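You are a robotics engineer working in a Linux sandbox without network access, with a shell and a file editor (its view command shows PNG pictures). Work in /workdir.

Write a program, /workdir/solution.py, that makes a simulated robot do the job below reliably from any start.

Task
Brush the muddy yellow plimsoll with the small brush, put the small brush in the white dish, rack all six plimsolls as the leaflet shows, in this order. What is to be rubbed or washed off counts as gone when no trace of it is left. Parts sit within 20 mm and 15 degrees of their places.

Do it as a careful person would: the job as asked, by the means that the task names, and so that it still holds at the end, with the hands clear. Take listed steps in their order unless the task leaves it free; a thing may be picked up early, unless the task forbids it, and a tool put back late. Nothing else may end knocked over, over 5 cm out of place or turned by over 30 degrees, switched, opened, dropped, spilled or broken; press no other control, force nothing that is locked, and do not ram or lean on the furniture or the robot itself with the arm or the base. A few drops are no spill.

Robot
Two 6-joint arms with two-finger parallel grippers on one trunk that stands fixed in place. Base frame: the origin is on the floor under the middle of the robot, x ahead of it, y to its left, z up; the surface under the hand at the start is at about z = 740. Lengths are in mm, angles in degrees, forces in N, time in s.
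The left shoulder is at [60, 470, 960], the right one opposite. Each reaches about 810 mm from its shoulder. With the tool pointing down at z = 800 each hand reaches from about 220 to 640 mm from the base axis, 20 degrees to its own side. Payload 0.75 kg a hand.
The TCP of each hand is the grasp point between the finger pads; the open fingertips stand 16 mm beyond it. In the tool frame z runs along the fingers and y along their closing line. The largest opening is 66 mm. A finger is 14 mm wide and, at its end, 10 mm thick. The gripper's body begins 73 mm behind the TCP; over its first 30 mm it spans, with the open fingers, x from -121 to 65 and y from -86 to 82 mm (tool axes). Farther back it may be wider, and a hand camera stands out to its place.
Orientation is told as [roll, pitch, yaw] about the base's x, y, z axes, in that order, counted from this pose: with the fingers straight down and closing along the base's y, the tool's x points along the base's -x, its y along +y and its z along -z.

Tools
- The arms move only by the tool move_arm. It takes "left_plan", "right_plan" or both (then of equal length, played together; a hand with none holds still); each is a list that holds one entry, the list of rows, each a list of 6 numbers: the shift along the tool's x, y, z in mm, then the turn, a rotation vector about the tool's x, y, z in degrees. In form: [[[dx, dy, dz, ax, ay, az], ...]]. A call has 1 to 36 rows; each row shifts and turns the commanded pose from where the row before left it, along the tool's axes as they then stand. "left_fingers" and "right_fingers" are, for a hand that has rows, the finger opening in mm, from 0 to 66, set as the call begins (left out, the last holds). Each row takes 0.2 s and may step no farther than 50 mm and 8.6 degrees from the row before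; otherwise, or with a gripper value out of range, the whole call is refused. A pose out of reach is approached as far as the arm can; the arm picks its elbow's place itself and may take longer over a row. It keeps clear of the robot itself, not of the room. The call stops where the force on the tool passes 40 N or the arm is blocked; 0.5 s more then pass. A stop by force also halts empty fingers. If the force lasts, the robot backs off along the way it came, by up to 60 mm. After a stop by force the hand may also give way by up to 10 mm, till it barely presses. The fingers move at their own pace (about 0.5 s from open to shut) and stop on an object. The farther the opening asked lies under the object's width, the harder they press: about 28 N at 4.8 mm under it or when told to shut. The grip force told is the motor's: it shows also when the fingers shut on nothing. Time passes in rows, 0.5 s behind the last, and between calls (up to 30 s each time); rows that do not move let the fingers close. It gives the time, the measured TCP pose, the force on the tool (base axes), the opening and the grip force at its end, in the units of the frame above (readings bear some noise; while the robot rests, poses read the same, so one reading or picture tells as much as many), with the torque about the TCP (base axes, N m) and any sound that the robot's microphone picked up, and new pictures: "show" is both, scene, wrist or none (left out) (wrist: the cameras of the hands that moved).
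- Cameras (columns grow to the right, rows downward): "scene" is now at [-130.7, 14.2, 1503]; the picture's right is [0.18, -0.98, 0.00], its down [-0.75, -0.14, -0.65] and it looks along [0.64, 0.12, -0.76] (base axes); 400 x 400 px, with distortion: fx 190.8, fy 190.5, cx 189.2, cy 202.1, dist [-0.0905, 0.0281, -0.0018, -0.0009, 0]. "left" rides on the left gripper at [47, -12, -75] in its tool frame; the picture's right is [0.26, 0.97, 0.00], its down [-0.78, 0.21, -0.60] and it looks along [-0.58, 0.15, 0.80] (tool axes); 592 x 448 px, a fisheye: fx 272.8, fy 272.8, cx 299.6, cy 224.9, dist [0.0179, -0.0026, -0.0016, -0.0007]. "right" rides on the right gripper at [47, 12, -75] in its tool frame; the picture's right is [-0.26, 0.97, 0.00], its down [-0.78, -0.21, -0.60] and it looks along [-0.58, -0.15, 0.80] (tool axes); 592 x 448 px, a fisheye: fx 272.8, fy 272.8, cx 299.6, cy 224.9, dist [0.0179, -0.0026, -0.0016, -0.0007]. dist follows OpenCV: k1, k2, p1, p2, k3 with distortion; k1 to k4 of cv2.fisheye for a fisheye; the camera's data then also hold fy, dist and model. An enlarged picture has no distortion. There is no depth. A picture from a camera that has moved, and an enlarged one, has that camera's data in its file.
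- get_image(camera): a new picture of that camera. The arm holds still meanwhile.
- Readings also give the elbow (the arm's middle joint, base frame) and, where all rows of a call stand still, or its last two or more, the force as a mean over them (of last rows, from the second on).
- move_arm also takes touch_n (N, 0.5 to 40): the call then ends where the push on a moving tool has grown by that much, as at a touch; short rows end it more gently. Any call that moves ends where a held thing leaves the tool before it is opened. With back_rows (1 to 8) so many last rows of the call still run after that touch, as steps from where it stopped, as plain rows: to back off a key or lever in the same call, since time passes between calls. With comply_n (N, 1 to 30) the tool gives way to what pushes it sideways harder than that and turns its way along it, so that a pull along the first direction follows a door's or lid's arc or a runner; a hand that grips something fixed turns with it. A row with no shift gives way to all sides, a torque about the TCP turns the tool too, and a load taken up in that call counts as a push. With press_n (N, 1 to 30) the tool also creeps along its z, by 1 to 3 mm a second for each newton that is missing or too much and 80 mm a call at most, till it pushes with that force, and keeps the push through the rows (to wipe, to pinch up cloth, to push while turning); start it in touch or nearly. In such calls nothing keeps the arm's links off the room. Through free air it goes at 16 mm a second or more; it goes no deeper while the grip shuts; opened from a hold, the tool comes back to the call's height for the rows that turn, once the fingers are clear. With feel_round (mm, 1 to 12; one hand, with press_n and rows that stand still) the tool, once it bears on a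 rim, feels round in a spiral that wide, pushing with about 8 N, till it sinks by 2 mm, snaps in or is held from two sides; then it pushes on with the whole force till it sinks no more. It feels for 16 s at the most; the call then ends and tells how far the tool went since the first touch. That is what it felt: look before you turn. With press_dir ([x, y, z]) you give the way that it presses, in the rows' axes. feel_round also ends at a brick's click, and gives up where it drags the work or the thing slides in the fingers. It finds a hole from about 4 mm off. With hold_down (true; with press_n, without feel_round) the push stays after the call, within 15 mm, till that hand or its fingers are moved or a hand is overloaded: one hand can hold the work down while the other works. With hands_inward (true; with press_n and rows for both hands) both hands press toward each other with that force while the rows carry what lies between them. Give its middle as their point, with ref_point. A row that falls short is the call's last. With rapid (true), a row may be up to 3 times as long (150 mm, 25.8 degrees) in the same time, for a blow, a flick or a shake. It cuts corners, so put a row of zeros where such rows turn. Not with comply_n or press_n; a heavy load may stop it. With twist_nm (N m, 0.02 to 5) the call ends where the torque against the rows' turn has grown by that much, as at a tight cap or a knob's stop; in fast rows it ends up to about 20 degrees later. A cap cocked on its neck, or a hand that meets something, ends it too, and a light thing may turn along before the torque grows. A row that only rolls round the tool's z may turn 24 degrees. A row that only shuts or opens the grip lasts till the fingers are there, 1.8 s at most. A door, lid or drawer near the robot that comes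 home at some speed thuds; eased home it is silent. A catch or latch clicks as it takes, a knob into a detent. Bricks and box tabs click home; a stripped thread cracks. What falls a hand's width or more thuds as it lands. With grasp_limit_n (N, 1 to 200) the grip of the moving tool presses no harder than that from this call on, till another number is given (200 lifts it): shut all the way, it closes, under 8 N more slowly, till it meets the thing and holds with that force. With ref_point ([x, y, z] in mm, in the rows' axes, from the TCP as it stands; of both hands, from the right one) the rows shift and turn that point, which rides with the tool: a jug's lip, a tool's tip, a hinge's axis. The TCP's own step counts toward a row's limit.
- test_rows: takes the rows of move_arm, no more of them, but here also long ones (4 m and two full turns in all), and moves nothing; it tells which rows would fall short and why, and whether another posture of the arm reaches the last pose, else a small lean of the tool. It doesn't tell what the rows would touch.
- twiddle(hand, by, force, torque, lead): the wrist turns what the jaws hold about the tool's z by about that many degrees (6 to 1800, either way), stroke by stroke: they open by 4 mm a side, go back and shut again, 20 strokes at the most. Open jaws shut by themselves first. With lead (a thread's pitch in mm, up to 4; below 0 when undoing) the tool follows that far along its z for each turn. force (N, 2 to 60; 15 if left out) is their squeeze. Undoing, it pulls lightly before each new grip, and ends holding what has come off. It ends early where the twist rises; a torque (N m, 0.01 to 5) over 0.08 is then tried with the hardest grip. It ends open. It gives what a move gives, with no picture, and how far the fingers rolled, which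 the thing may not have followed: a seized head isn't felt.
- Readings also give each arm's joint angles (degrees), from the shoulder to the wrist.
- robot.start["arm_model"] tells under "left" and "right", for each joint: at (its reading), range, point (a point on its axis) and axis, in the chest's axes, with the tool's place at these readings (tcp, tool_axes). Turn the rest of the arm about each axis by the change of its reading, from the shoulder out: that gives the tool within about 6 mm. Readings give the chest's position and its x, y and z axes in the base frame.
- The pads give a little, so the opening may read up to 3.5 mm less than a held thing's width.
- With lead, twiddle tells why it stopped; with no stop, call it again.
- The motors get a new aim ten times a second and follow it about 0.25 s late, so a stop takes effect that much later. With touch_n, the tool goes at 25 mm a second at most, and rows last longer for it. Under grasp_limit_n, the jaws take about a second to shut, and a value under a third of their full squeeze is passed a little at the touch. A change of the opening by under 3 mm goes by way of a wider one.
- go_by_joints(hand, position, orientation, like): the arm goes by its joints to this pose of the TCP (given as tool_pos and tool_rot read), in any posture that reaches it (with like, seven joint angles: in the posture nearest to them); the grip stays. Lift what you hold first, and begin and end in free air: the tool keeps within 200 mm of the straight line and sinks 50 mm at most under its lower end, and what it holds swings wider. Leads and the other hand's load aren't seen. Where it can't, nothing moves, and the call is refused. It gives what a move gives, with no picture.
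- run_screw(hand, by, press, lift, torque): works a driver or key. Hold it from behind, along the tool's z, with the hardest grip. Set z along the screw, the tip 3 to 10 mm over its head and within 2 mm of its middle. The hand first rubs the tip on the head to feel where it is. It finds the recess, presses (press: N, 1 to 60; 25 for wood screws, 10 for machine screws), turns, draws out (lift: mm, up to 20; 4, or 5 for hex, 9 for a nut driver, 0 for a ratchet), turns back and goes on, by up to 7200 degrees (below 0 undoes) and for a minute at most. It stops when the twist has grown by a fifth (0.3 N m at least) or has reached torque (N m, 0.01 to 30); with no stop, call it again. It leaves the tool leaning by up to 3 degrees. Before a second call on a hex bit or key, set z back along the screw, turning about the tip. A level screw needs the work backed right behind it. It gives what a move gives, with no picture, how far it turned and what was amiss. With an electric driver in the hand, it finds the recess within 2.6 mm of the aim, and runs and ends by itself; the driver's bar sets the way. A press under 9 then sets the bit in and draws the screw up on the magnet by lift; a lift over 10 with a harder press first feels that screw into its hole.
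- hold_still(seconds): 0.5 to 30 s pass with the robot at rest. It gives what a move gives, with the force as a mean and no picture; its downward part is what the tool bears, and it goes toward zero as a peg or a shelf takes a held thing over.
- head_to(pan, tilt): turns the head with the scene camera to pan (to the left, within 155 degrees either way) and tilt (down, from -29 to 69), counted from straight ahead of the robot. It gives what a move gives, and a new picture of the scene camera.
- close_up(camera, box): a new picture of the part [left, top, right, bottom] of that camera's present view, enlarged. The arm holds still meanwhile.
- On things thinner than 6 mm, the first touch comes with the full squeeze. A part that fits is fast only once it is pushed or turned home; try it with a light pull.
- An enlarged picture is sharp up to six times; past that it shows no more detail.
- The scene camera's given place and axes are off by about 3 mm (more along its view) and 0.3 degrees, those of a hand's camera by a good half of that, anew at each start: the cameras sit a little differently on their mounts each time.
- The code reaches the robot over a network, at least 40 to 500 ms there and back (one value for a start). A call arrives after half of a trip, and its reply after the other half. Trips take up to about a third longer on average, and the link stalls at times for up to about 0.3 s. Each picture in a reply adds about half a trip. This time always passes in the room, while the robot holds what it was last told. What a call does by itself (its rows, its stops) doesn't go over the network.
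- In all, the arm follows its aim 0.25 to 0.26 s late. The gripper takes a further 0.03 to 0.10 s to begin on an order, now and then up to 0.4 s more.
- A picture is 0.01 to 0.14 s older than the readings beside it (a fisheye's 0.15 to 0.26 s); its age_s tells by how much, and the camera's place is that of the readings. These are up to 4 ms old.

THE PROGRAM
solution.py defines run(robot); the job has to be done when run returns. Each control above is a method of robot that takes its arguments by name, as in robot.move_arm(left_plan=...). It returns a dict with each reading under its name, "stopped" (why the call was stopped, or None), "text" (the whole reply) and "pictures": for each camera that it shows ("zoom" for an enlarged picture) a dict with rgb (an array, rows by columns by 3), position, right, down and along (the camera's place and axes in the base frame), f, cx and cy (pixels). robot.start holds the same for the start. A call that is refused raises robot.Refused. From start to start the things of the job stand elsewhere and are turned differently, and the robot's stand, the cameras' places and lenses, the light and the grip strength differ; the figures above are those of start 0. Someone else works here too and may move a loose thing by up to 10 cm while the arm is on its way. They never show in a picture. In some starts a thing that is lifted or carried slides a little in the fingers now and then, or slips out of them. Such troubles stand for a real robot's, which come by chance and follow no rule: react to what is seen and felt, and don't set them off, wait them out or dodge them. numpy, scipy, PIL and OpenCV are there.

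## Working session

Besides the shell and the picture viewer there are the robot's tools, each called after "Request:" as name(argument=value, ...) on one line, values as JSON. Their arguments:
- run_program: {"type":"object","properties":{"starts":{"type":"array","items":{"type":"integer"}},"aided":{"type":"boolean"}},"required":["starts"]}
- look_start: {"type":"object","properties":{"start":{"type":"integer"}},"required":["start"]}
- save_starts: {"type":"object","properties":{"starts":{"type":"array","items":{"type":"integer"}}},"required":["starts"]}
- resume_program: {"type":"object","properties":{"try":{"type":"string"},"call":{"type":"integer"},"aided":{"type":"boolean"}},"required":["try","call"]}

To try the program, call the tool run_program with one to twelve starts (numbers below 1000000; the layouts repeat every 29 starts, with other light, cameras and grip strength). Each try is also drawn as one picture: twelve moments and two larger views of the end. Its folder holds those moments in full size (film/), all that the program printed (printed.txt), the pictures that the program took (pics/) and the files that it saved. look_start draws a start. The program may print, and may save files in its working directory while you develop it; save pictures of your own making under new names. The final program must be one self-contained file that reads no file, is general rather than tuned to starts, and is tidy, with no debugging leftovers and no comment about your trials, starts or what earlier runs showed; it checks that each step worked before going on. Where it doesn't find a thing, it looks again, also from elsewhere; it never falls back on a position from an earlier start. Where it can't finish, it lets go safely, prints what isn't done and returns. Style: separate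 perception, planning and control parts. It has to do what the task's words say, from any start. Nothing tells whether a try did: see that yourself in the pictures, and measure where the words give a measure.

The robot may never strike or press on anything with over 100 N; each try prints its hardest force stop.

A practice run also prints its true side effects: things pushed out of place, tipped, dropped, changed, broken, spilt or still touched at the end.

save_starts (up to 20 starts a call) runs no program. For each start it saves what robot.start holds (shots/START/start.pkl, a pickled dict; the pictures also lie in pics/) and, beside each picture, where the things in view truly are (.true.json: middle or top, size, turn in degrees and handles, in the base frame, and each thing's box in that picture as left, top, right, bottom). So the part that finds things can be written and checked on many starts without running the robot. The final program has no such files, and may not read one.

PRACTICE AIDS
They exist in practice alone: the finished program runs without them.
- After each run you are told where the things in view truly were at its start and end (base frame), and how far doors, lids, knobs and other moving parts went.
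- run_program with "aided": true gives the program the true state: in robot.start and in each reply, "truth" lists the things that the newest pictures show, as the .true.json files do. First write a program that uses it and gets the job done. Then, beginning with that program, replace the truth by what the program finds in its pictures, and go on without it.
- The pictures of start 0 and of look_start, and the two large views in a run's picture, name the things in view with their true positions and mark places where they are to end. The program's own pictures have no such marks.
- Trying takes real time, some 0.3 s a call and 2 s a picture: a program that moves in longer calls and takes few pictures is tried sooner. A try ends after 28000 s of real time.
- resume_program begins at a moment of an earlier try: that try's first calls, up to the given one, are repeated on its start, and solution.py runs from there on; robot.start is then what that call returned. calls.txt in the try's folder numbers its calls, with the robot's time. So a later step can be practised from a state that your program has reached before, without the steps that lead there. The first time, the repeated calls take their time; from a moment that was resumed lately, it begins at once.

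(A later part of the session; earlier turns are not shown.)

Request:
run_program(starts=[12,27,6,4], aided=true)

```text
start 12: the program ran to its end; ended at 793 s after 277 calls; force stops 0; side effects: none; picture: runs/021_start12/film.png
truly, at the start (base frame, mm): small brush middle [550.0, -250.0, 756.0], turned -32.0 degrees; muddy yellow plimsoll middle [304.0, 24.0, 763.0], turned 179.0 degrees; dish top [535.0, -413.0, 744.0], turned -114.0 degrees; left red plimsoll middle [298.0, -265.0, 763.0], turned 1.0 degrees; right red plimsoll middle [300.0, 219.0, 763.0], turned -169.0 degrees; right yellow plimsoll middle [321.0, 119.0, 763.0], turned -169.0 degrees; left blue plimsoll middle [294.0, -85.0, 763.0], turned -169.0 degrees; right blue plimsoll middle [326.0, 424.0, 763.0], turned -24.0 degrees; white dish middle [535.0, -413.0, 748.0], turned -114.0 degrees; plimsoll leaflet middle [726.0, 122.0, 873.0], turned -85.0 degrees
truly, at the end (base frame, mm): small brush middle [228.0, 9.0, 758.0], turned -40.0 degrees; muddy yellow plimsoll middle [322.0, 39.0, 763.0], turned -176.0 degrees; dish top [535.0, -413.0, 744.0], turned -114.0 degrees; left red plimsoll middle [298.0, -265.0, 763.0], turned 1.0 degrees; right red plimsoll middle [300.0, 219.0, 763.0], turned -169.0 degrees; right yellow plimsoll middle [321.0, 119.0, 763.0], turned -169.0 degrees; left blue plimsoll middle [294.0, -85.0, 763.0], turned -169.0 degrees; right blue plimsoll middle [326.0, 424.0, 763.0], turned -24.0 degrees

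  obs 112 right lrp:0/28 rrp:12/27 ryp:8/12 lbp:0/14 rbp:40/63 brush:45/56 grip [10.3  2.4 -2.6  2.7 -0.  -1.3]
  #268 t758 right rows 9 pos [249.4, 28.0, 819.3] F [-0.6, -0.3, 2.0] w 35.3 g 32.4 
     miss [-0.5  0.8  0.1] q [  49.   62.   61.   66.   90. -144.] run [ -2.6   2.7   3.8   7.5   2.7 -22.3] lag [ 0.01  0.11  0.87 -0.05 -0.05 -0.57]
  #269 t760 right rows 9 pos [250.0, 27.4, 801.3] F [-5.2, -6.5, 2.9] w 35.3 g 33.3 
     miss [0.2 0.5 1.1] q [  49.   64.   59.   66.   90. -145.] run [-0.1  2.5 -1.2 -0.3 -0.5 -1.3] lag [-0.01  0.26 -0.03 -0.37 -0.28 -0.65]
  #270 t767 right rows 31 pos [249.4, 27.9, 800.8] F [-7.3, -8.5, 3.2] w 35.3 g 33.1 
     miss [-0.4  1.   0.6] q [  49.   64.   59.   66.   90. -146.] run [-1.7  0.5 -1.7 -1.   1.8  0.5] lag [-0.04  0.18 -0.02 -0.48  0.04 -0.1 ]
  #271 t769 right rows 8 pos [249.9, 26.7, 831.8] F [9.3, 11.3, -7.6] w 35.3 g 33.6 
     miss [-0.1 -0.6 -0.5] q [  49.   60.   62.   66.   90. -144.] run [-0.1 -4.2  1.9 -0.1  1.   2.3] lag [-0.   -1.28  0.11 -0.49  0.4   0.06]
  #272 t771 right rows 7 pos [250.9, 27.5, 865.4] F [8.7, 10.5, -5.3] w 35.3 g 33.0 
     miss [ 0.7  0.3 -1.5] q [  49.   56.   63.   66.   92. -141.] run [ 0.  -4.2  1.1  0.1  1.2  2.9] lag [ 0.02 -1.81  0.95 -0.36  0.05 -0.2 ]
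  #273 t773 right rows 5 pos [250.9, 27.4, 865.8] F [8.8, 10.2, -6.3] w 35.3 g 32.9 
     miss [ 0.  -0.1  0.4] q [  49.   56.   63.   66.   92. -141.] run [ 0.  0. -0.  0. -0. -0.] lag [ 0.03 -1.75  0.91 -0.35  0.03 -0.22]
  #274 t774 right rows 1 pos [250.9, 27.3, 865.9] F [8.6, 9.8, -5.8] w 35.3 g 33.1 
  obs 113 right rack:0/15 dish:0/14 rrp:23/23 lbp:0/17 brush:45/56 grip [11.1  2.4 -2.6  2.7  0.1 -1.4]
  search 39 right lyp none [0.1s]
trouble: not where it was: the left yellow plimsoll
  #275 t784 right rows 4 pos [250.2, 25.9, 866.6] F [7.2, 7.7, -4.0] w 47.1 g 0.2 
  #276 t787 right rows 10 pos [251.8, 27.1, 937.4] F [0.5, 0.7, -4.5] w 47.1 g 0.1 
     miss [ 1.1 -0.   0.6] q [  49.   49.   63.   66.   95. -133.] run [ 0.  -7.  -1.   0.6  2.9  7.2] lag [ 0.21 -1.66 -0.06 -0.21  0.1  -0.29]
  #277 t793 right rows 28 pos [249.4, -565.9, 1075.8] F [4.9, -2.1, 3.1] w 47.1 g 0.0 
     miss [-4.2  1.  -4.5] q [-26. -28. 114.  -1.  94. -30.] run [-74.  -76.1  49.9 -68.   -0.6 103.9] lag [ 0.93 -0.34 -0.36 -1.04 -0.37  0.71]
Not done: brush the muddy plimsoll; put the brush in the dish; rack the red plimsolls; rack the yellow plimsolls; rack the blue plimsolls; see that all is in its place
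CPU 202.03012489399998

start 27: the program ran to its end; ended at 817 s after 307 calls; force stops 0; side effects: none; picture: runs/021_start27/film.png
truly, at the start (base frame, mm): small brush middle [503.0, -110.0, 756.0], turned 12.0 degrees; muddy yellow plimsoll middle [377.0, 122.0, 763.0], turned 164.0 degrees; dish top [569.0, -264.0, 744.0], turned -65.0 degrees; left red plimsoll middle [334.0, -144.0, 763.0], turned 15.0 degrees; right red plimsoll middle [338.0, 432.0, 763.0], turned 179.0 degrees; right yellow plimsoll middle [358.0, 265.0, 763.0], turned -169.0 degrees; left blue plimsoll middle [341.0, -15.0, 763.0], turned -166.0 degrees; right blue plimsoll middle [440.0, 552.0, 763.0], turned -5.0 degrees; white dish middle [569.0, -264.0, 748.0], turned -65.0 degrees
truly, at the end (base frame, mm): small brush middle [569.0, -266.0, 760.0], turned -155.0 degrees; muddy yellow plimsoll middle [533.0, 237.0, 825.0], turned 0.0 degrees; dish top [569.0, -264.0, 744.0], turned -65.0 degrees; left red plimsoll middle [533.0, 402.0, 825.0], turned 0.0 degrees; right red plimsoll middle [537.0, 330.0, 825.0], turned 0.0 degrees; right yellow plimsoll middle [533.0, 164.0, 825.0], turned -1.0 degrees; left blue plimsoll middle [535.0, 69.0, 825.0], turned 0.0 degrees; right blue plimsoll middle [299.0, 0.0, 763.0], turned 94.0 degrees
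 33.5 
  obs 146 right rack:26/32 leaflet:1/12 dish:50/50 lyp:11/16 ryp:21/36 lbp:55/61 rbp:52/100 brush:55/58 grip [ 2.4 -3.9  3.4 -4.3 -4.7 -2.5]
INHAND False
trouble: the right blue plimsoll can't be made out in the right hand
  #297 t793 right rows 21 pos [301.8, -37.4, 837.2] F [0.9, 1.2, 2.5] w 40.3 g 32.9 
     miss [-1.1  1.3 -0.4] q [ 53.  27. 100.  33.  37. -61.] run [   0.4   10.6   56.9   51.   -29.7 -116.5] lag [-0.06 -0.38  0.47  0.41 -0.67 -0.42]
  #298 t794 right rows 1 pos [301.7, -37.5, 836.9] F [1.1, 1.2, 2.4] w 40.3 g 33.2 
  obs 147 right rack:24/33 rbp:53/92 lrp:19/29 grip [ 2.2 -4.   3.4 -5.2 -5.  -2.9]
  #299 t797 right rows 7 pos [302.1, -40.3, 795.5] F [-0.6, 0.4, 2.6] w 40.3 g 32.8 
     miss [-1.9 -1.7 -1.9] q [ 53.  32. 101.  38.  33. -67.] run [-0.5  5.1 -0.   4.7 -3.5 -5.6] lag [-0.33 -0.2  -0.24  0.34 -0.13 -0.24]
  #300 t798 right rows 1 pos [302.1, -40.4, 795.4] F [0.0, 0.4, 2.2] w 40.3 g 33.1 
  obs 148 right rack:19/21 rbp:61/98 lrp:17/30 grip [ 2.1 -4.2  3.3 -5.9 -4.8 -3.1]
  #301 t801 right rows 6 pos [307.0, -35.4, 775.8] F [-3.2, -5.4, 2.3] w 40.3 g 33.2 
     miss [2.4 3.4 1.7] q [ 52.  36. 100.  41.  32. -71.] run [-0.5  3.4 -0.9  3.7 -1.2 -4. ] lag [-0.24 -0.47 -0.38  0.89 -0.56 -0.76]
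  #302 t802 right rows 5 pos [305.6, -38.7, 775.2] F [5.3, 7.9, -4.8] w 40.3 g 33.5 
     miss [1.  0.1 1.1] q [ 52.  36. 101.  42.  32. -72.] run [-0.1 -0.2  0.9  0.6 -0.2 -0.5] lag [-0.19 -1.72  0.04  0.14  0.01  0.18]
  #303 t805 right rows 8 pos [308.0, -35.4, 771.9] F [-5.9, -8.2, 7.1] w 40.3 g 33.1 
     miss [3.3 3.5 5.9] q [ 52.  36. 100.  43.  31. -73.] run [ 0.1  1.3 -0.3  0.6 -0.3 -0.5] lag [-0.14  0.12 -0.49  0.33 -0.25  0.39]
  #304 t806 right rows 4 pos [308.7, -35.5, 769.5] F [-3.1, -3.3, 2.3] w 52.5 g 0.0 
  #305 t809 right rows 11 pos [308.5, -35.2, 841.7] F [1.0, 0.5, -6.0] w 52.5 g 0.0 
     miss [ 0.9 -0.5  1.5] q [ 52.  28.  99.  34.  38. -63.] run [-0.  -8.8 -1.  -8.1  7.8  9.9] lag [-0.15 -1.68 -0.91  0.17  0.29 -0.12]
  #306 t810 right rows 1 pos [308.6, -35.0, 842.1] F [0.0, 0.4, -5.2] w 52.5 g 0.2 
  obs 149 right rack:44/58 rrp:21/34 rbp:101/102 lrp:29/44
PLACED rbp [-0.1  1.2  1.4 -0.1  0.5  4.2]
  #307 t817 right rows 24 pos [249.3, -559.7, 1084.0] F [5.2, -0.7, 3.7] w 52.5 g 0.0 
     miss [-1.1  1.3  2.2] q [-27. -29. 113.   2.  95. -27.] run [-79.5 -56.5  14.  -32.6  55.9  35.3] lag [-0.24 -0.5   0.3  -0.17 -0.07  0.01]
Not done: rack the blue plimsolls; see that all is in its place
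CPU 234.590784647

start 6: the program ran to its end; ended at 1085 s after 333 calls; force stops 0; side effects: none; picture: runs/021_start6/film.png
truly, at the start (base frame, mm): small brush middle [540.0, -41.0, 756.0], turned -10.0 degrees; muddy yellow plimsoll middle [313.0, 158.0, 763.0], turned 174.0 degrees; dish top [453.0, -207.0, 744.0], turned -84.0 degrees; left red plimsoll middle [299.0, -55.0, 763.0], turned 2.0 degrees; right red plimsoll middle [309.0, 436.0, 763.0], turned 164.0 degrees; right yellow plimsoll middle [312.0, 323.0, 763.0], turned -165.0 degrees; left blue plimsoll middle [287.0, 47.0, 763.0], turned 172.0 degrees; right blue plimsoll middle [359.0, 606.0, 763.0], turned 27.0 degrees; white dish middle [453.0, -207.0, 748.0], turned -84.0 degrees; plimsoll leaflet middle [745.0, 291.0, 873.0], turned -92.0 degrees
truly, at the end (base frame, mm): small brush middle [279.0, 178.0, 756.0], turned -157.0 degrees; muddy yellow plimsoll middle [361.0, 69.0, 764.0], turned 117.0 degrees; dish top [453.0, -207.0, 744.0], turned -84.0 degrees; left red plimsoll middle [299.0, -55.0, 763.0], turned 2.0 degrees; right red plimsoll middle [309.0, 436.0, 763.0], turned 164.0 degrees; right yellow plimsoll middle [312.0, 323.0, 763.0], turned -165.0 degrees; left blue plimsoll middle [283.0, 43.0, 763.0], turned 162.0 degrees; right blue plimsoll middle [359.0, 606.0, 763.0], turned 27.0 degrees
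] w 34.7 g 32.8 
  obs 124 left rack:35/83 dish:29/29 rrp:0/18 ryp:2/41 lbp:28/33 brush:29/29 lyp:19/34 grip [-4.5 -0.9 -8.6 -1.  17.4 -0.1]
  search 33 left lyp (359,64,0 y117 t0) [1.4s]
trouble: not where it was: the left yellow plimsoll
  #324 t1062 left rows 12 pos [283.2, 177.4, 846.4] F [-5.9, 4.4, -0.2] w 34.7 g 33.4 
     miss [ 1.3 -1.2  1.6] q [  36.   25.  106.   35.   71. -140.] run [  3.6  12.6 -19.  -43.1  21.8  -5.2] lag [ 0.07 -0.48 -0.47  0.05  0.35 -0.11]
  #325 t1063 left rows 1 pos [283.3, 177.3, 846.4] F [-6.2, 5.2, -0.3] w 34.7 g 32.9 
  obs 125 left rack:0/51 dish:17/17 lrp:31/50 lbp:27/55 brush:31/31 lyp:41/52 grip [-4.1 -0.9 -9.  -0.9 17.1 -0. ]
  #326 t1067 left rows 8 pos [282.6, 179.2, 804.7] F [1.0, -0.5, 3.2] w 34.7 g 32.9 
     miss [ 0.   0.2 -0.1] q [  36.   31.  107.   36.   66. -144.] run [ 0.1  5.3  0.8  0.8 -5.  -3.5] lag [ 0.18 -0.5   0.16  0.01 -0.05  0.07]
  #327 t1068 left rows 1 pos [282.4, 179.3, 804.5] F [1.4, -0.3, 2.6] w 34.7 g 32.9 
  obs 126 left rack:0/64 lrp:12/14 lbp:23/33 brush:31/31 lyp:33/50 grip [-4.4 -0.9 -8.5 -0.6 17.1  0.1]
  #328 t1071 left rows 6 pos [283.9, 179.1, 781.8] F [-4.2, 4.0, 3.6] w 34.7 g 33.1 
     miss [1.4 0.3 0.6] q [  36.   34.  107.   36.   63. -145.] run [ 0.2  3.4 -0.4  0.6 -2.4 -1.8] lag [ 0.14 -0.46 -0.43  0.45 -0.17 -0.35]
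  #329 t1073 left rows 6 pos [284.0, 178.3, 774.4] F [-2.4, 1.9, 4.6] w 34.7 g 32.9 
     miss [ 1.4 -0.6  1.3] q [  36.   35.  107.   37.   62. -146.] run [ 0.1  1.2  0.1  0.6 -1.  -1.1] lag [ 0.17 -0.33 -0.26  0.22 -0.15 -0.24]
  #330 t1074 left rows 4 pos [283.5, 177.8, 773.0] F [-3.0, 2.2, 3.3] w 46.7 g 0.0 
  #331 t1077 left rows 10 pos [283.6, 176.7, 842.1] F [0.3, -0.4, -5.2] w 46.7 g 0.1 
     miss [ 0.8 -0.5 -1.6] q [  36.   26.  106.   35.   70. -140.] run [ 0.  -9.7 -0.6 -2.3  8.3  6.1] lag [ 0.07 -2.05 -0.51 -0.09  0.57  0.17]
  #332 t1078 left rows 1 pos [283.8, 176.6, 842.4] F [-0.1, -0.1, -4.8] w 46.7 g 0.1 
  obs 127 left rack:0/58 dish:17/17 lrp:29/42 lbp:51/72 brush:50/50 lyp:45/55
PLACED brush [-0.4  0.8 -0.5 -0.  -0.2  0.4]
  #333 t1085 left rows 26 pos [248.9, 605.0, 1081.6] F [4.4, 3.6, 1.6] w 46.7 g 0.0 
     miss [-2.6 -2.4 -0.5] q [-37. -25. 110.   2.  93. -38.] run [-73.  -50.    3.4 -32.8  22.9 101.7] lag [-0.27 -0.87 -0.34  0.1   0.35 -0.28]
Not done: brush the muddy plimsoll; put the brush in the dish; rack the red plimsolls; rack the yellow plimsolls; rack the blue plimsolls; see that all is in its place
CPU 384.53037921799995

start 4: the program ran to its end; ended at 850 s after 276 calls; force stops 0; side effects: none; picture: runs/021_start4/film.png
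truly, at the start (base frame, mm): small brush middle [484.0, -105.0, 756.0], turned -25.0 degrees; muddy yellow plimsoll middle [345.0, 183.0, 763.0], turned 177.0 degrees; dish top [570.0, -251.0, 744.0], turned -109.0 degrees; left red plimsoll middle [334.0, -66.0, 763.0], turned 0.0 degrees; right red plimsoll middle [364.0, 389.0, 763.0], turned 162.0 degrees; right yellow plimsoll middle [338.0, 263.0, 763.0], turned -178.0 degrees; left blue plimsoll middle [327.0, 63.0, 763.0], turned 172.0 degrees; right blue plimsoll middle [391.0, 551.0, 763.0], turned -37.0 degrees; plimsoll leaflet middle [748.0, 276.0, 873.0], turned -91.0 degrees
truly, at the end (base frame, mm): small brush middle [329.0, 174.0, 756.0], turned -135.0 degrees; muddy yellow plimsoll middle [414.0, 92.0, 763.0], turned 116.0 degrees; dish top [570.0, -251.0, 744.0], turned -109.0 degrees; left red plimsoll middle [334.0, -66.0, 763.0], turned 0.0 degrees; right red plimsoll middle [364.0, 389.0, 763.0], turned 162.0 degrees; right yellow plimsoll middle [338.0, 263.0, 763.0], turned -178.0 degrees; left blue plimsoll middle [327.0, 62.0, 763.0], turned 173.0 degrees; right blue plimsoll middle [391.0, 551.0, 763.0], turned -37.0 degrees
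0.38 -0.11]
  #266 t816 left rows 1 pos [412.9, 94.0, 896.0] F [-5.2, 7.6, -0.3] w 35.0 g 32.6 
  obs 108 left rack:48/49 lrp:25/26 brush:35/35 lyp:0/38 grip [  6.2   0.2  -6.7   0.1 -20.4   0.1]
  search 27 left lyp (411,94,0 y116 t0) [1.5s]
trouble: not where it was: the left yellow plimsoll
  #267 t826 left rows 8 pos [322.2, 169.8, 843.2] F [4.8, -7.7, -3.9] w 35.0 g 32.8 
     miss [-0.7  0.2 -1.7] q [ 63.  26. 103. -32.  65. -55.] run [  4.8 -10.6  30.3  -0.8  -9.4 -12.7] lag [ 0.16 -2.18  0.32 -0.4  -0.24 -0.34]
  #268 t827 left rows 1 pos [322.1, 169.8, 843.2] F [4.2, -8.3, -3.9] w 35.0 g 32.9 
  obs 109 left rack:82/93 ryp:63/68 lbp:21/21 brush:35/35 lyp:21/30 grip [  6.2   0.1  -6.4   0.1 -20.3   0. ]
  #269 t830 left rows 8 pos [323.7, 172.0, 802.3] F [0.0, 0.7, 2.1] w 35.0 g 33.0 
     miss [ 0.5  2.2 -2.2] q [ 62.  31. 104. -33.  60. -52.] run [-0.2  4.9  0.6 -1.3 -4.7  3.4] lag [ 0.1  -0.91  0.28 -0.63 -0.2   0.31]
  #270 t831 left rows 1 pos [323.7, 172.0, 802.2] F [-0.1, 1.0, 2.3] w 35.0 g 33.5 
  obs 110 left rack:41/45 ryp:61/61 lbp:29/29 brush:37/37 lyp:32/46 grip [  6.2   0.   -6.2   0.4 -20.5   0.2]
  #271 t834 left rows 6 pos [325.2, 168.1, 782.0] F [-2.2, 5.3, 2.4] w 35.0 g 32.7 
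     miss [ 1.8 -1.5  0.8] q [ 63.  34. 103. -34.  58. -50.] run [ 0.3  3.2 -0.4 -1.2 -2.   1.7] lag [ 0.42 -0.83 -0.08 -0.72 -0.23  0.29]
  #272 t837 left rows 7 pos [324.4, 169.7, 774.1] F [0.2, -0.4, 2.7] w 35.0 g 32.8 
     miss [1.  0.1 0.9] q [ 63.  35. 104. -35.  57. -49.] run [ 0.2  1.1  0.3 -0.5 -0.8  0.6] lag [ 0.29 -0.65  0.34 -0.38 -0.11  0.29]
  #273 t838 left rows 4 pos [324.3, 169.9, 773.8] F [0.3, -0.5, 2.9] w 46.9 g 0.1 
  #274 t842 left rows 11 pos [324.4, 169.2, 845.0] F [0.4, -0.2, -5.0] w 46.9 g 0.1 
     miss [ 0.3 -0.5  1.1] q [ 63.  26. 102. -32.  66. -56.] run [ 0.  -9.1 -1.   3.1  8.3 -6.3] lag [ 0.27 -2.21 -0.1  -0.18 -0.13  0.1 ]
  #275 t843 left rows 1 pos [324.5, 168.9, 845.3] F [1.0, -0.4, -5.8] w 46.9 g 0.0 
  obs 111 left rack:84/92 ryp:68/73 lbp:40/40 brush:60/60 lyp:20/25
PLACED brush [-1.2  0.9 -0.2 -0.   0.  -0.1]
  #276 t850 left rows 23 pos [251.5, 597.6, 1082.6] F [3.5, 2.8, 1.9] w 46.9 g 0.0 
     miss [-3.5 -2.4  0.4] q [-34. -24. 110.  -0.  94. -34.] run [-96.6 -49.5   6.8  32.3  28.6  21.2] lag [-0.64 -0.7  -0.2   0.35  0.06 -0.48]
Not done: brush the muddy plimsoll; put the brush in the dish; rack the red plimsolls; rack the yellow plimsolls; rack the blue plimsolls; see that all is in its place
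CPU 227.510052662
```

```bash
cd /workdir; cat > dev/log.sh <<'EOF'
#!/bin/bash
for d in /workdir/runs/$1*; do echo "== $d"; grep -vE "^  (#|obs|   miss|search [0-9]+ scene)" $d/printed.txt | cut -c1-${2:-200}; done
EOF
chmod +x dev/log.sh; dev/log.sh 021
```

```text
== /workdir/runs/021_start12
STOCK rack(477,52,-0 y-0 t0) leaflet(637,115,0 y4 t0) dish(528,-410,-0 y-24 t0) lrp(292,-263,-0 y1 t0) rrp(295,221,0 y-169 t0) lyp(298,27,0 y180 t0) ryp(316,121,0 y-169 t0) lbp(288,-83,-0 y-169 t0) rb
LEG brush from (543,-247,-0 y-32 t0) right cost 3.5 final True to (257,16,31 y-46 t15) grasp x 15 axis [-0.3  0.  -0.9] [1s]
INHAND True
INHAND True
  search 12 right lyp (296,43,0 y-177 t0) [1.9s]
trouble: not where it was: the left yellow plimsoll
STOCK rack(477,52,-0 y0 t0) leaflet(638,115,0 y4 t0) dish(528,-412,-0 y-23 t0) lrp(292,-263,-0 y1 t0) rrp(295,222,-0 y-169 t0) ryp(316,122,0 y-168 t0) lbp(288,-83,0 y-169 t0) rbp(321,426,-0 y-24 t0) b
LEG brush from (303,71,131 y-48 t17) right cost 3.2 final True to (266,36,35 y-13 t15) grasp x 12 axis [-0.3  0.  -0.9] [0s]
INHAND True
INHAND True
trouble: the right arm stopped: out of reach
STOCK rack(477,52,-0 y0 t0) leaflet(638,115,0 y4 t0) dish(528,-412,-0 y-23 t0) lrp(292,-263,-0 y0 t0) rrp(295,221,-0 y-169 t0) ryp(316,121,0 y-169 t0) lbp(288,-83,0 y-169 t0) rbp(321,426,-0 y-24 t0) b
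LEG brush from (262,19,129 y-11 t21) right cost 1.2 final True to (264,38,29 y-27 t15) grasp x 13 axis [-1.   0.  -0.2] [0s]
  search 13 right lyp none [0.1s]
trouble: not where it was: the left yellow plimsoll
STOCK rack(477,52,-0 y0 t0) leaflet(638,115,0 y4 t0) dish(528,-412,-0 y-23 t0) lrp(292,-263,-0 y1 t0) rrp(295,222,-0 y-169 t0) ryp(316,121,1 y-169 t1) lbp(288,-83,0 y-169 t0) rbp(322,426,-1 y-24 t0) b
LEG brush from (265,38,88 y-26 t18) right cost 2.0 final True to (264,37,28 y-42 t15) grasp x 12 axis [-1.  -0.  -0.2] [0s]
  search 15 right lyp none [0.8s]
trouble: not where it was: the left yellow plimsoll
  search 18 right lyp none [0.5s]
  search 19 right lyp none [1.5s]
  search 20 right lyp (316,42,0 y-176 t0) [1.7s]
STOCK rack(477,52,-0 y0 t0) leaflet(636,116,0 y6 t0) dish(528,-411,-0 y-24 t0) lrp(291,-263,-0 y1 t0) rrp(295,222,-0 y-169 t0) ryp(316,122,1 y-169 t1) lbp(288,-83,0 y-169 t1) rbp(322,426,-1 y-24 t1) b
LEG brush from (235,-35,164 y-175 t80) right cost 2.3 final True to (264,38,28 y-42 t15) grasp x 9 axis [-1.  -0.  -0.2] [0s]
  search 21 right lyp none [1.0s]
trouble: not where it was: the left yellow plimsoll
  search 24 right lyp none [0.4s]
  search 25 right lyp none [1.8s]
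  search 26 right lyp (317,42,0 y-176 t0) [1.8s]
STOCK rack(477,52,-0 y0 t0) leaflet(636,116,0 y7 t0) dish(528,-411,-0 y-24 t0) lrp(292,-263,-0 y1 t0) rrp(295,222,-0 y-169 t0) ryp(316,122,1 y-169 t1) lbp(288,-83,0 y-169 t1) rbp(322,426,-1 y-25 t1) b
LEG brush from (236,-36,170 y-176 t80) right cost 2.4 final True to (265,38,28 y-27 t15) grasp x 8 axis [-1.  -0.  -0.2] [0s]
  search 27 right lyp none [0.0s]
trouble: not where it was: the left yellow plimsoll
  search 30 right lyp none [0.3s]
  search 31 right lyp none [1.9s]
  search 32 right lyp (316,42,0 y-176 t0) [1.8s]
STOCK rack(477,52,-0 y0 t0) leaflet(636,116,0 y7 t0) dish(528,-411,-0 y-24 t0) lrp(291,-263,-0 y1 t0) rrp(295,222,-0 y-169 t0) ryp(316,122,1 y-169 t1) lbp(288,-83,0 y-169 t1) rbp(322,426,-1 y-24 t1) b
LEG brush from (237,-39,167 y-176 t80) right cost 3.7 final True to (264,38,29 y-42 t15) grasp x 6 axis [-1.  -0.  -0.2] [0s]
  search 33 right lyp none [0.8s]
trouble: not where it was: the left yellow plimsoll
  search 36 right lyp none [0.6s]
  search 37 right lyp none [1.7s]
  search 38 right lyp (317,42,0 y-176 t0) [1.8s]
STOCK rack(477,52,-0 y0 t0) leaflet(636,116,0 y7 t0) dish(528,-411,-0 y-24 t0) lrp(292,-263,-0 y1 t0) rrp(295,222,-0 y-169 t0) ryp(316,122,1 y-169 t1) lbp(288,-83,0 y-169 t1) rbp(322,426,-1 y-25 t1) b
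LEG brush from (233,-37,170 y-177 t81) right cost 4.0 final True to (265,39,28 y-27 t15) grasp x 5 axis [-1.  -0.  -0.2] [0s]
  search 39 right lyp none [0.1s]
trouble: not where it was: the left yellow plimsoll
Not done: brush the muddy plimsoll; put the brush in the dish; rack the red plimsolls; rack the yellow plimsolls; rack the blue plimsolls; see that all is in its place
CPU 202.03012489399998
== /workdir/runs/021_start27
STOCK rack(532,201,0 y0 t0) leaflet(682,180,0 y-3 t0) dish(569,-263,0 y25 t1) lrp(334,-143,0 y15 t0) rrp(337,433,0 y179 t0) lyp(376,123,0 y164 t0) ryp(357,266,0 y-169 t0) lbp(340,-14,-0 y-166 t0) rbp(
LEG brush from (502,-109,-0 y12 t0) right cost 5.6 final True to (326,138,28 y103 t15) grasp x -40 axis [ 0.5  0.  -0.9] [1s]
MUD 0.38 cap 0.0044 canvas 0.0265
LEG brush from (329,135,127 y105 t18) right cost 0.5 final True to (328,135,29 y90 t15) grasp x -42 axis [ 0.5  0.  -0.9] [0s]
MUD 0.36 cap 0.0050 canvas 0.0167
LEG brush from (326,161,122 y88 t18) right cost 3.8 final False to (500,-125,0 y-0 t0) grasp x -41 axis [ 0.5  0.  -0.9] [4s]
PLACED brush [ 0.3  1.8 -0.8  0.   0.3  0.1]
LEG brush from (500,-123,-1 y0 t0) right cost 0.2 final True to (569,-264,4 y-155 t1) grasp x 0 axis [-0.  0. -1.] [0s]
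PLACED brush [ 0.3  1.4 -2.9  0.7 -0.3  0.4]
LEG rrp from (337,433,-0 y179 t0) left cost 0.2 final True to (531,330,64 y0 t0) grasp x -38 axis [-0.  0. -1.] [0s]
PLACED rrp [ 3.   1.3 -1.2  0.   0.2  0.4]
LEG lrp from (333,-143,0 y15 t0) right cost 5.0 final False to (375,-125,0 y-45 t0) grasp x -25 axis [ 0.  0. -1.] [20s]
PLACED lrp [ 0.   0.5  1.7 -0.2  0.2 -0.7]
LEG lrp from (375,-125,2 y-46 t0) left cost 1.2 final True to (531,403,63 y0 t0) grasp x -38 axis [ 0.3  0.  -0.9] [0s]
  search 13 left lrp (310,-119,0 y-52 t0) [1.9s]
trouble: not where it was: the left red plimsoll
STOCK rack(532,202,-0 y0 t0) leaflet(681,182,0 y-3 t0) dish(569,-263,0 y25 t1) rrp(534,330,62 y0 t0) lyp(381,122,0 y165 t0) ryp(357,266,0 y-169 t0) lbp(340,-14,-0 y-166 t0) rbp(437,553,-0 y-5 t0) brus
LEG lrp from (311,-119,0 y-53 t0) left cost 1.1 final True to (531,403,63 y0 t0) grasp x -25 axis [ 0.2  0.  -1. ] [0s]
PLACED lrp [-0.4  0.6 -1.1 -0.1  0.3  0.1]
LEG lyp from (381,122,0 y165 t0) left cost 0.5 final True to (531,238,63 y0 t0) grasp x -25 axis [-0.2  0.  -1. ] [0s]
PLACED lyp [-0.6  0.8 -0.6  0.1  0.3  0.3]
LEG ryp from (356,266,0 y-169 t0) left cost 0.5 final True to (532,165,63 y0 t0) grasp x -25 axis [ 0.  0. -1.] [0s]
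PLACED ryp [-1.5 -0.3  0.4  0.2  0.3 -0.6]
LEG lbp from (340,-14,-0 y-165 t0) left cost 1.4 final True to (532,73,63 y0 t0) grasp x -38 axis [ 0.2  0.  -1. ] [0s]
INHAND False
trouble: the left blue plimsoll can't be made out in the left hand
STOCK rack(532,202,-0 y0 t0) leaflet(681,182,0 y-4 t0) dish(569,-263,0 y25 t1) rrp(534,330,62 y1 t0) lyp(532,239,62 y-0 t1) ryp(530,165,63 y-1 t0) lbp(531,75,134 y-0 t2) rbp(437,553,-0 y-5 t0) brush(5
LEG lbp from (531,75,134 y-0 t2) left cost 3.0 final True to (532,73,63 y0 t0) grasp x -38 axis [ 0.2 -0.  -1. ] [0s]
PLACED lbp [ 1.2 -1.8  0.  -0.   1.1  0.2]
LEG rbp from (437,553,-0 y-5 t0) left cost 5.0 final False to (350,0,0 y-22 t0) grasp x -25 axis [ 0.  0. -1.] [8s]
PLACED rbp [ 0.2  0.4 -0.2  0.1 -0.4 -0.2]
LEG rbp from (350,0,-0 y-23 t0) right cost 2.3 final True to (532,0,63 y0 t0) grasp x -38 axis [ 0.5  0.  -0.9] [0s]
INHAND False
trouble: the right blue plimsoll can't be made out in the right hand
STOCK rack(532,201,-0 y0 t0) leaflet(678,180,0 y-3 t0) dish(569,-263,0 y25 t1) rrp(535,330,62 y0 t0) lyp(531,239,63 y-0 t1) ryp(530,165,63 y-1 t0) lbp(533,71,63 y-0 t1) rbp(350,-1,64 y-23 t1) brush(56
LEG rbp from (350,-1,64 y-23 t1) right cost 0.4 final True to (532,0,63 y0 t0) grasp x -39 axis [ 0.5  0.  -0.9] [0s]
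INHAND False
trouble: the right blue plimsoll can't be made out in the right hand
STOCK rack(532,201,-0 y0 t0) leaflet(677,181,0 y-3 t0) dish(569,-263,0 y25 t1) rrp(535,330,62 y0 t0) lyp(532,239,62 y-0 t1) ryp(531,165,63 y-1 t0) lbp(533,71,63 y0 t1) rbp(530,-1,130 y-0 t1) brush(568
LEG rbp from (530,-1,130 y-0 t1) right cost 2.0 final True to (532,0,63 y0 t0) grasp x -39 axis [ 0.5  0.  -0.9] [0s]
INHAND False
trouble: the right blue plimsoll can't be made out in the right hand
STOCK rack(532,201,-0 y0 t0) leaflet(677,181,0 y-3 t0) dish(569,-263,0 y24 t1) rrp(535,330,62 y0 t1) lyp(532,239,62 y-0 t1) ryp(531,165,63 y-1 t1) lbp(533,71,63 y0 t0) rbp(531,2,134 y0 t0) brush(568,-
LEG rbp from (531,2,134 y0 t0) right cost 3.4 final True to (532,-0,63 y0 t0) grasp x -39 axis [ 0.5  0.  -0.9] [0s]
INHAND False
trouble: the right blue plimsoll can't be made out in the right hand
STOCK rack(532,201,-0 y0 t0) leaflet(677,181,0 y-3 t0) dish(569,-262,0 y24 t1) rrp(535,330,62 y0 t1) lyp(532,239,62 y-0 t1) ryp(531,165,63 y-1 t1) lbp(533,71,63 y0 t0) rbp(532,-1,135 y0 t1) brush(568,
LEG rbp from (532,-1,135 y0 t1) right cost 4.9 final True to (532,-0,64 y0 t0) grasp x -39 axis [ 0.5  0.  -0.9] [0s]
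INHAND False
trouble: the right blue plimsoll can't be made out in the right hand
STOCK rack(532,201,-0 y0 t0) leaflet(676,182,0 y-4 t0) dish(569,-262,0 y24 t1) rrp(535,330,62 y0 t1) lyp(532,239,62 y-0 t1) ryp(531,165,62 y-1 t1) lbp(533,71,63 y0 t1) rbp(532,-1,132 y0 t0) brush(568,
LEG rbp from (532,-1,132 y0 t0) right cost 6.4 final True to (532,-0,64 y0 t0) grasp x -39 axis [ 0.5  0.  -0.9] [0s]
INHAND False
trouble: the right blue plimsoll can't be made out in the right hand
STOCK rack(532,201,-0 y0 t0) leaflet(676,182,0 y-4 t0) dish(569,-262,0 y24 t1) rrp(535,330,62 y0 t1) lyp(532,239,62 y-0 t1) ryp(531,165,62 y-1 t1) lbp(533,71,63 y0 t1) rbp(535,-4,134 y-3 t6) brush(568
LEG rbp from (535,-4,134 y-3 t6) right cost 8.1 final True to (532,-0,64 y0 t0) grasp x -40 axis [ 0.4  0.1 -0.9] [0s]
INHAND False
trouble: the right blue plimsoll can't be made out in the right hand
PLACED rbp [-0.1  1.2  1.4 -0.1  0.5  4.2]
Not done: rack the blue plimsolls; see that all is in its place
CPU 234.590784647
== /workdir/runs/021_start4
STOCK rack(528,202,0 y0 t0) leaflet(664,281,0 y0 t0) dish(568,-248,0 y-19 t0) lrp(332,-65,0 y0 t0) rrp(359,390,0 y162 t0) lyp(341,184,0 y177 t0) ryp(335,264,0 y-178 t0) lbp(324,64,-0 y173 t0) rbp(385,
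LEG brush from (481,-104,-0 y-25 t0) right cost 14.0 final False to (325,0,-0 y-180 t0) grasp x 40 axis [-0.  0. -1.] [15s]
trouble: the right arm stopped: stopped in row 8 (right hand): the held thing left the tool; the commanded pose is now the measured one
the brush has slipped out of the right hand
STOCK rack(528,202,0 y0 t0) leaflet(664,281,0 y0 t0) dish(567,-249,-0 y-19 t0) lrp(331,-65,0 y0 t0) rrp(359,390,0 y162 t0) lyp(341,184,0 y177 t0) ryp(335,264,0 y-178 t0) lbp(324,64,-0 y172 t0) rbp(385
LEG brush from (587,-150,-0 y-22 t0) right cost 13.8 final False to (325,0,0 y-0 t0) grasp x -30 axis [ 0.2  0.  -1. ] [19s]
PLACED brush [-5.1 -1.2 -1.5 -0.  -0.2 -0.2]
LEG brush from (320,-1,-1 y-0 t0) left cost 5.1 final True to (289,186,28 y-3 t16) grasp x 0 axis [-0.2  0.  -1. ] [4s]
  search 14 left lyp (363,177,0 y171 t0) [1.7s]
trouble: not where it was: the left yellow plimsoll
STOCK rack(529,202,0 y0 t0) leaflet(664,281,0 y0 t0) dish(568,-248,-0 y-19 t0) lrp(332,-65,0 y0 t0) rrp(359,390,0 y162 t0) ryp(334,264,0 y-178 t0) lbp(324,63,-0 y173 t0) rbp(385,551,-0 y-37 t0) brush(
LEG brush from (314,235,125 y-4 t16) left cost 0.9 final True to (312,185,29 y37 t15) grasp x 2 axis [-0.3  0.  -1. ] [0s]
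  search 15 left lyp (361,195,63 y163 t0) [2.0s]
trouble: not where it was: the left yellow plimsoll
  search 20 left lyp none [0.7s]
  search 21 left lyp (380,174,-0 y159 t0) [1.9s]
STOCK rack(529,202,0 y0 t0) leaflet(660,280,0 y-1 t0) dish(568,-248,-0 y-19 t0) lrp(332,-65,0 y0 t0) rrp(360,390,0 y162 t0) ryp(335,264,0 y-178 t0) lbp(324,63,-0 y173 t0) rbp(386,552,-1 y-37 t0) brush
LEG brush from (326,235,149 y7 t21) left cost 0.7 final True to (331,193,28 y25 t15) grasp x 5 axis [-0.4  0.  -0.9] [0s]
  search 22 left lyp (390,160,0 y130 t0) [2.1s]
trouble: not where it was: the left yellow plimsoll
STOCK rack(529,202,0 y0 t0) leaflet(659,280,0 y-0 t0) dish(568,-248,-0 y-19 t0) lrp(332,-65,0 y0 t0) rrp(360,390,0 y162 t0) ryp(335,264,0 y-178 t0) lbp(324,63,-0 y173 t0) rbp(386,552,-1 y-37 t0) brush
LEG brush from (327,269,122 y27 t15) left cost 0.6 final True to (358,200,29 y11 t15) grasp x 4 axis [-0.4  0.  -0.9] [0s]
  search 23 left lyp (404,151,0 y119 t0) [1.5s]
trouble: not where it was: the left yellow plimsoll
STOCK rack(529,202,0 y0 t0) leaflet(659,280,0 y0 t0) dish(568,-248,-0 y-19 t0) lrp(332,-65,0 y0 t1) rrp(360,390,0 y162 t0) ryp(335,264,0 y-178 t0) lbp(324,63,-0 y173 t0) rbp(386,552,-1 y-37 t0) brush(
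LEG brush from (381,277,89 y13 t17) left cost 0.7 final True to (372,197,27 y-1 t15) grasp x 6 axis [-0.4  0.  -0.9] [0s]
  search 24 left lyp none [2.0s]
trouble: not where it was: the left yellow plimsoll
STOCK rack(529,202,-0 y0 t0) leaflet(659,279,0 y-0 t0) dish(568,-248,-0 y-19 t0) lrp(332,-65,0 y0 t1) rrp(359,390,0 y162 t0) ryp(335,264,0 y-178 t0) lbp(324,63,-0 y173 t0) rbp(386,552,-1 y-37 t0) brus
LEG brush from (422,98,122 y2 t16) left cost 3.0 final True to (392,171,33 y-120 t15) grasp x 5 axis [-0.5  0.  -0.9] [0s]
  search 26 left lyp (416,121,-0 y111 t0) [2.3s]
trouble: not where it was: the left yellow plimsoll
STOCK rack(529,202,-0 y0 t0) leaflet(657,279,0 y-1 t0) dish(568,-248,-0 y-19 t0) lrp(332,-65,0 y0 t1) rrp(360,390,0 y162 t0) ryp(335,264,0 y-178 t0) lbp(324,63,-0 y173 t0) rbp(386,552,-1 y-37 t0) brus
LEG brush from (416,119,126 y-120 t18) left cost 0.7 final True to (397,169,28 y-115 t15) grasp x 7 axis [-0.5  0.  -0.9] [0s]
  search 27 left lyp (411,94,0 y116 t0) [1.5s]
trouble: not where it was: the left yellow plimsoll
PLACED brush [-1.2  0.9 -0.2 -0.   0.  -0.1]
Not done: brush the muddy plimsoll; put the brush in the dish; rack the red plimsolls; rack the yellow plimsolls; rack the blue plimsolls; see that all is in its place
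CPU 227.510052662
== /workdir/runs/021_start6
STOCK rack(480,246,0 y0 t0) leaflet(662,288,0 y0 t0) dish(450,-212,-0 y6 t0) lrp(297,-59,0 y2 t0) rrp(307,432,0 y164 t0) lyp(311,154,0 y174 t0) ryp(310,319,0 y-165 t0) lbp(285,43,-0 y172 t0) rbp(356,6
PUSH right open 0 [470.3 -41.6 775. ] -> [ 529.8 -100.9  775. ] axis [-0.   0.3 -1. ] from (536,-45,0 y-10 t0) expect (578,-59,0 y30 t0) [4s]
  search 14 right brush (560,-49,-0 y-2 t0) [1.6s]
PUSHED to (560,-49,-0 y-2 t0)
PUSH right open 20 [478.1 -33.1 764. ] -> [531.3 -86.  764. ] axis [-0.   0.3 -1. ] from (560,-49,0 y-2 t0) expect (599,-66,0 y35 t0) [3s]
  search 15 right brush none [1.7s]
  search 16 right brush (598,-55,-0 y12 t0) [1.8s]
PUSHED to (598,-55,-0 y12 t0)
PUSH right open 57 [530.5 -69.6 770.4] -> [ 549.  -113.9  770.4] axis [-0.   0.3 -1. ] from (598,-55,0 y12 t0) expect (611,-70,0 y37 t0) [3s]
  search 17 right brush none [1.5s]
  search 18 right brush (604,-56,-0 y15 t0) [1.8s]
PUSHED to (604,-56,-0 y15 t0)
PUSH right open 57 [546.  -74.5 776. ] -> [ 546.1 -116.5  776. ] axis [ 0.3  0.  -1. ] from (604,-56,0 y15 t0) expect (603,-72,0 y39 t0) [3s]
  search 19 right brush (605,-57,0 y16 t0) [1.5s]
PUSHED to (605,-57,0 y16 t0)
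PUSH right open 20 [534.9 -37.1 776.9] -> [535.  -79.1 776.9] axis [-0.   0.5 -0.9] from (605,-57,0 y16 t0) expect (604,-71,0 y38 t0) [3s]
  search 20 right brush none [2.6s]
  search 21 right brush (606,-58,-0 y16 t0) [2.0s]
PUSHED to (606,-58,-0 y16 t0)
LEG brush from (606,-58,-0 y16 t0) right cost 8.8 final True to (258,159,28 y128 t15) grasp x -40 axis [ 0.5  0.  -0.9] [8s]
  search 22 right lyp (319,164,0 y157 t0) [5.3s]
trouble: not where it was: the left yellow plimsoll
STOCK rack(480,246,0 y0 t1) leaflet(663,289,0 y0 t0) dish(449,-212,0 y6 t1) lrp(296,-59,1 y2 t0) rrp(307,432,-0 y164 t0) ryp(310,319,-0 y-165 t0) lbp(284,42,0 y172 t0) rbp(356,601,-0 y27 t0) brush(259
LEG brush from (259,182,125 y122 t15) right cost inf final True to (272,185,29 y-23 t15) grasp x -42 axis [ 0.5 -0.  -0.9] [14s]
trouble: no way was found to move the brush
STOCK rack(480,246,0 y0 t1) leaflet(663,289,0 y0 t0) dish(449,-212,0 y6 t1) lrp(296,-59,1 y2 t0) rrp(307,432,-0 y164 t0) ryp(310,319,-0 y-165 t0) lbp(284,43,0 y172 t0) rbp(356,601,-0 y27 t0) brush(260
LEG brush from (260,182,122 y122 t15) right cost inf final True to (272,186,29 y-23 t15) grasp x -42 axis [ 0.5 -0.  -0.9] [14s]
trouble: no way was found to move the brush
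STOCK rack(480,246,0 y0 t1) leaflet(663,289,0 y0 t0) dish(449,-212,0 y6 t1) lrp(296,-59,1 y2 t0) rrp(307,432,0 y164 t0) ryp(310,319,-0 y-165 t0) lbp(284,43,-0 y172 t0) rbp(356,601,-0 y27 t0) brush(260
LEG brush from (260,182,119 y122 t15) right cost 10.0 final False to (425,-100,0 y-23 t0) grasp x -42 axis [ 0.5 -0.  -0.9] [14s]
PLACED brush [ 0.4 -0.5 -1.1  0.1  0.1  0.6]
LEG brush from (425,-101,-1 y-22 t0) left cost 3.6 final True to (272,186,29 y-142 t15) grasp x -15 axis [ 0.5  0.  -0.9] [1s]
INHAND True
  search 23 left lyp none [2.7s]
trouble: not where it was: the left yellow plimsoll
STOCK rack(480,246,0 y0 t0) leaflet(663,289,0 y-0 t0) dish(449,-212,0 y6 t1) lrp(296,-59,1 y2 t0) rrp(307,432,0 y164 t0) ryp(310,320,0 y-165 t0) lbp(284,43,-0 y172 t0) rbp(356,601,-0 y27 t0) brush(271
LEG brush from (271,191,122 y-140 t21) left cost 0.4 final True to (281,176,28 y-142 t15) grasp x -13 axis [ 0.4  0.  -0.9] [0s]
MUD 8.52 cap 0.1025 canvas 0.5965
LEG brush from (298,112,127 y-137 t14) left cost 0.6 final True to (286,157,28 y-142 t15) grasp x -16 axis [ 0.3  0.  -1. ] [0s]
INHAND True
  search 25 left lyp (317,103,0 y164 t0) [5.7s]
trouble: not where it was: the left yellow plimsoll
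STOCK rack(480,246,0 y0 t0) leaflet(663,289,0 y-0 t0) dish(450,-211,1 y6 t1) lrp(296,-59,1 y2 t0) rrp(307,432,0 y164 t0) ryp(310,319,0 y-165 t0) lbp(285,43,-0 y172 t0) rbp(356,601,-0 y27 t0) brush(286
LEG brush from (286,106,125 y-143 t17) left cost 7.6 final False to (300,200,0 y-180 t0) grasp x -17 axis [ 0.1  0.  -1. ] [34s]
PLACED brush [-1.   0.3 -0.8 -0.1 -0.3  0.5]
LEG brush from (301,200,-1 y-180 t0) left cost 2.0 final True to (267,116,28 y-164 t15) grasp x 0 axis [ 0.3  0.  -0.9] [2s]
  search 26 left lyp (338,95,0 y144 t0) [1.5s]
trouble: not where it was: the left yellow plimsoll
STOCK rack(480,246,0 y0 t0) leaflet(663,289,0 y-0 t0) dish(450,-211,1 y6 t1) lrp(296,-59,0 y2 t1) rrp(307,432,0 y164 t0) ryp(310,319,0 y-165 t0) lbp(285,43,-0 y172 t0) rbp(356,601,-0 y27 t0) brush(314
LEG brush from (314,42,124 y-162 t17) left cost 0.7 final True to (295,125,28 y-169 t15) grasp x -2 axis [ 0.4  0.  -0.9] [0s]
  search 27 left lyp none [0.0s]
trouble: not where it was: the left yellow plimsoll
  search 29 left lyp none [1.9s]
  search 30 left lyp none [1.8s]
  search 31 left lyp none [1.6s]
  search 32 left lyp (355,77,-0 y121 t0) [2.0s]
STOCK rack(480,246,0 y-0 t0) leaflet(662,287,0 y-2 t0) dish(450,-212,1 y6 t1) lrp(296,-59,0 y2 t1) rrp(307,432,-0 y164 t0) ryp(310,319,0 y-165 t0) lbp(283,40,-0 y166 t0) rbp(356,601,-0 y27 t0) brush(3
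LEG brush from (392,120,197 y-47 t39) left cost 0.7 final True to (328,122,28 y-105 t15) grasp x -2 axis [ 0.6  0.  -0.8] [0s]
  search 33 left lyp (359,64,0 y117 t0) [1.4s]
trouble: not where it was: the left yellow plimsoll
PLACED brush [-0.4  0.8 -0.5 -0.  -0.2  0.4]
Not done: brush the muddy plimsoll; put the brush in the dish; rack the red plimsolls; rack the yellow plimsolls; rack the blue plimsolls; see that all is in its place
CPU 384.53037921799995
```

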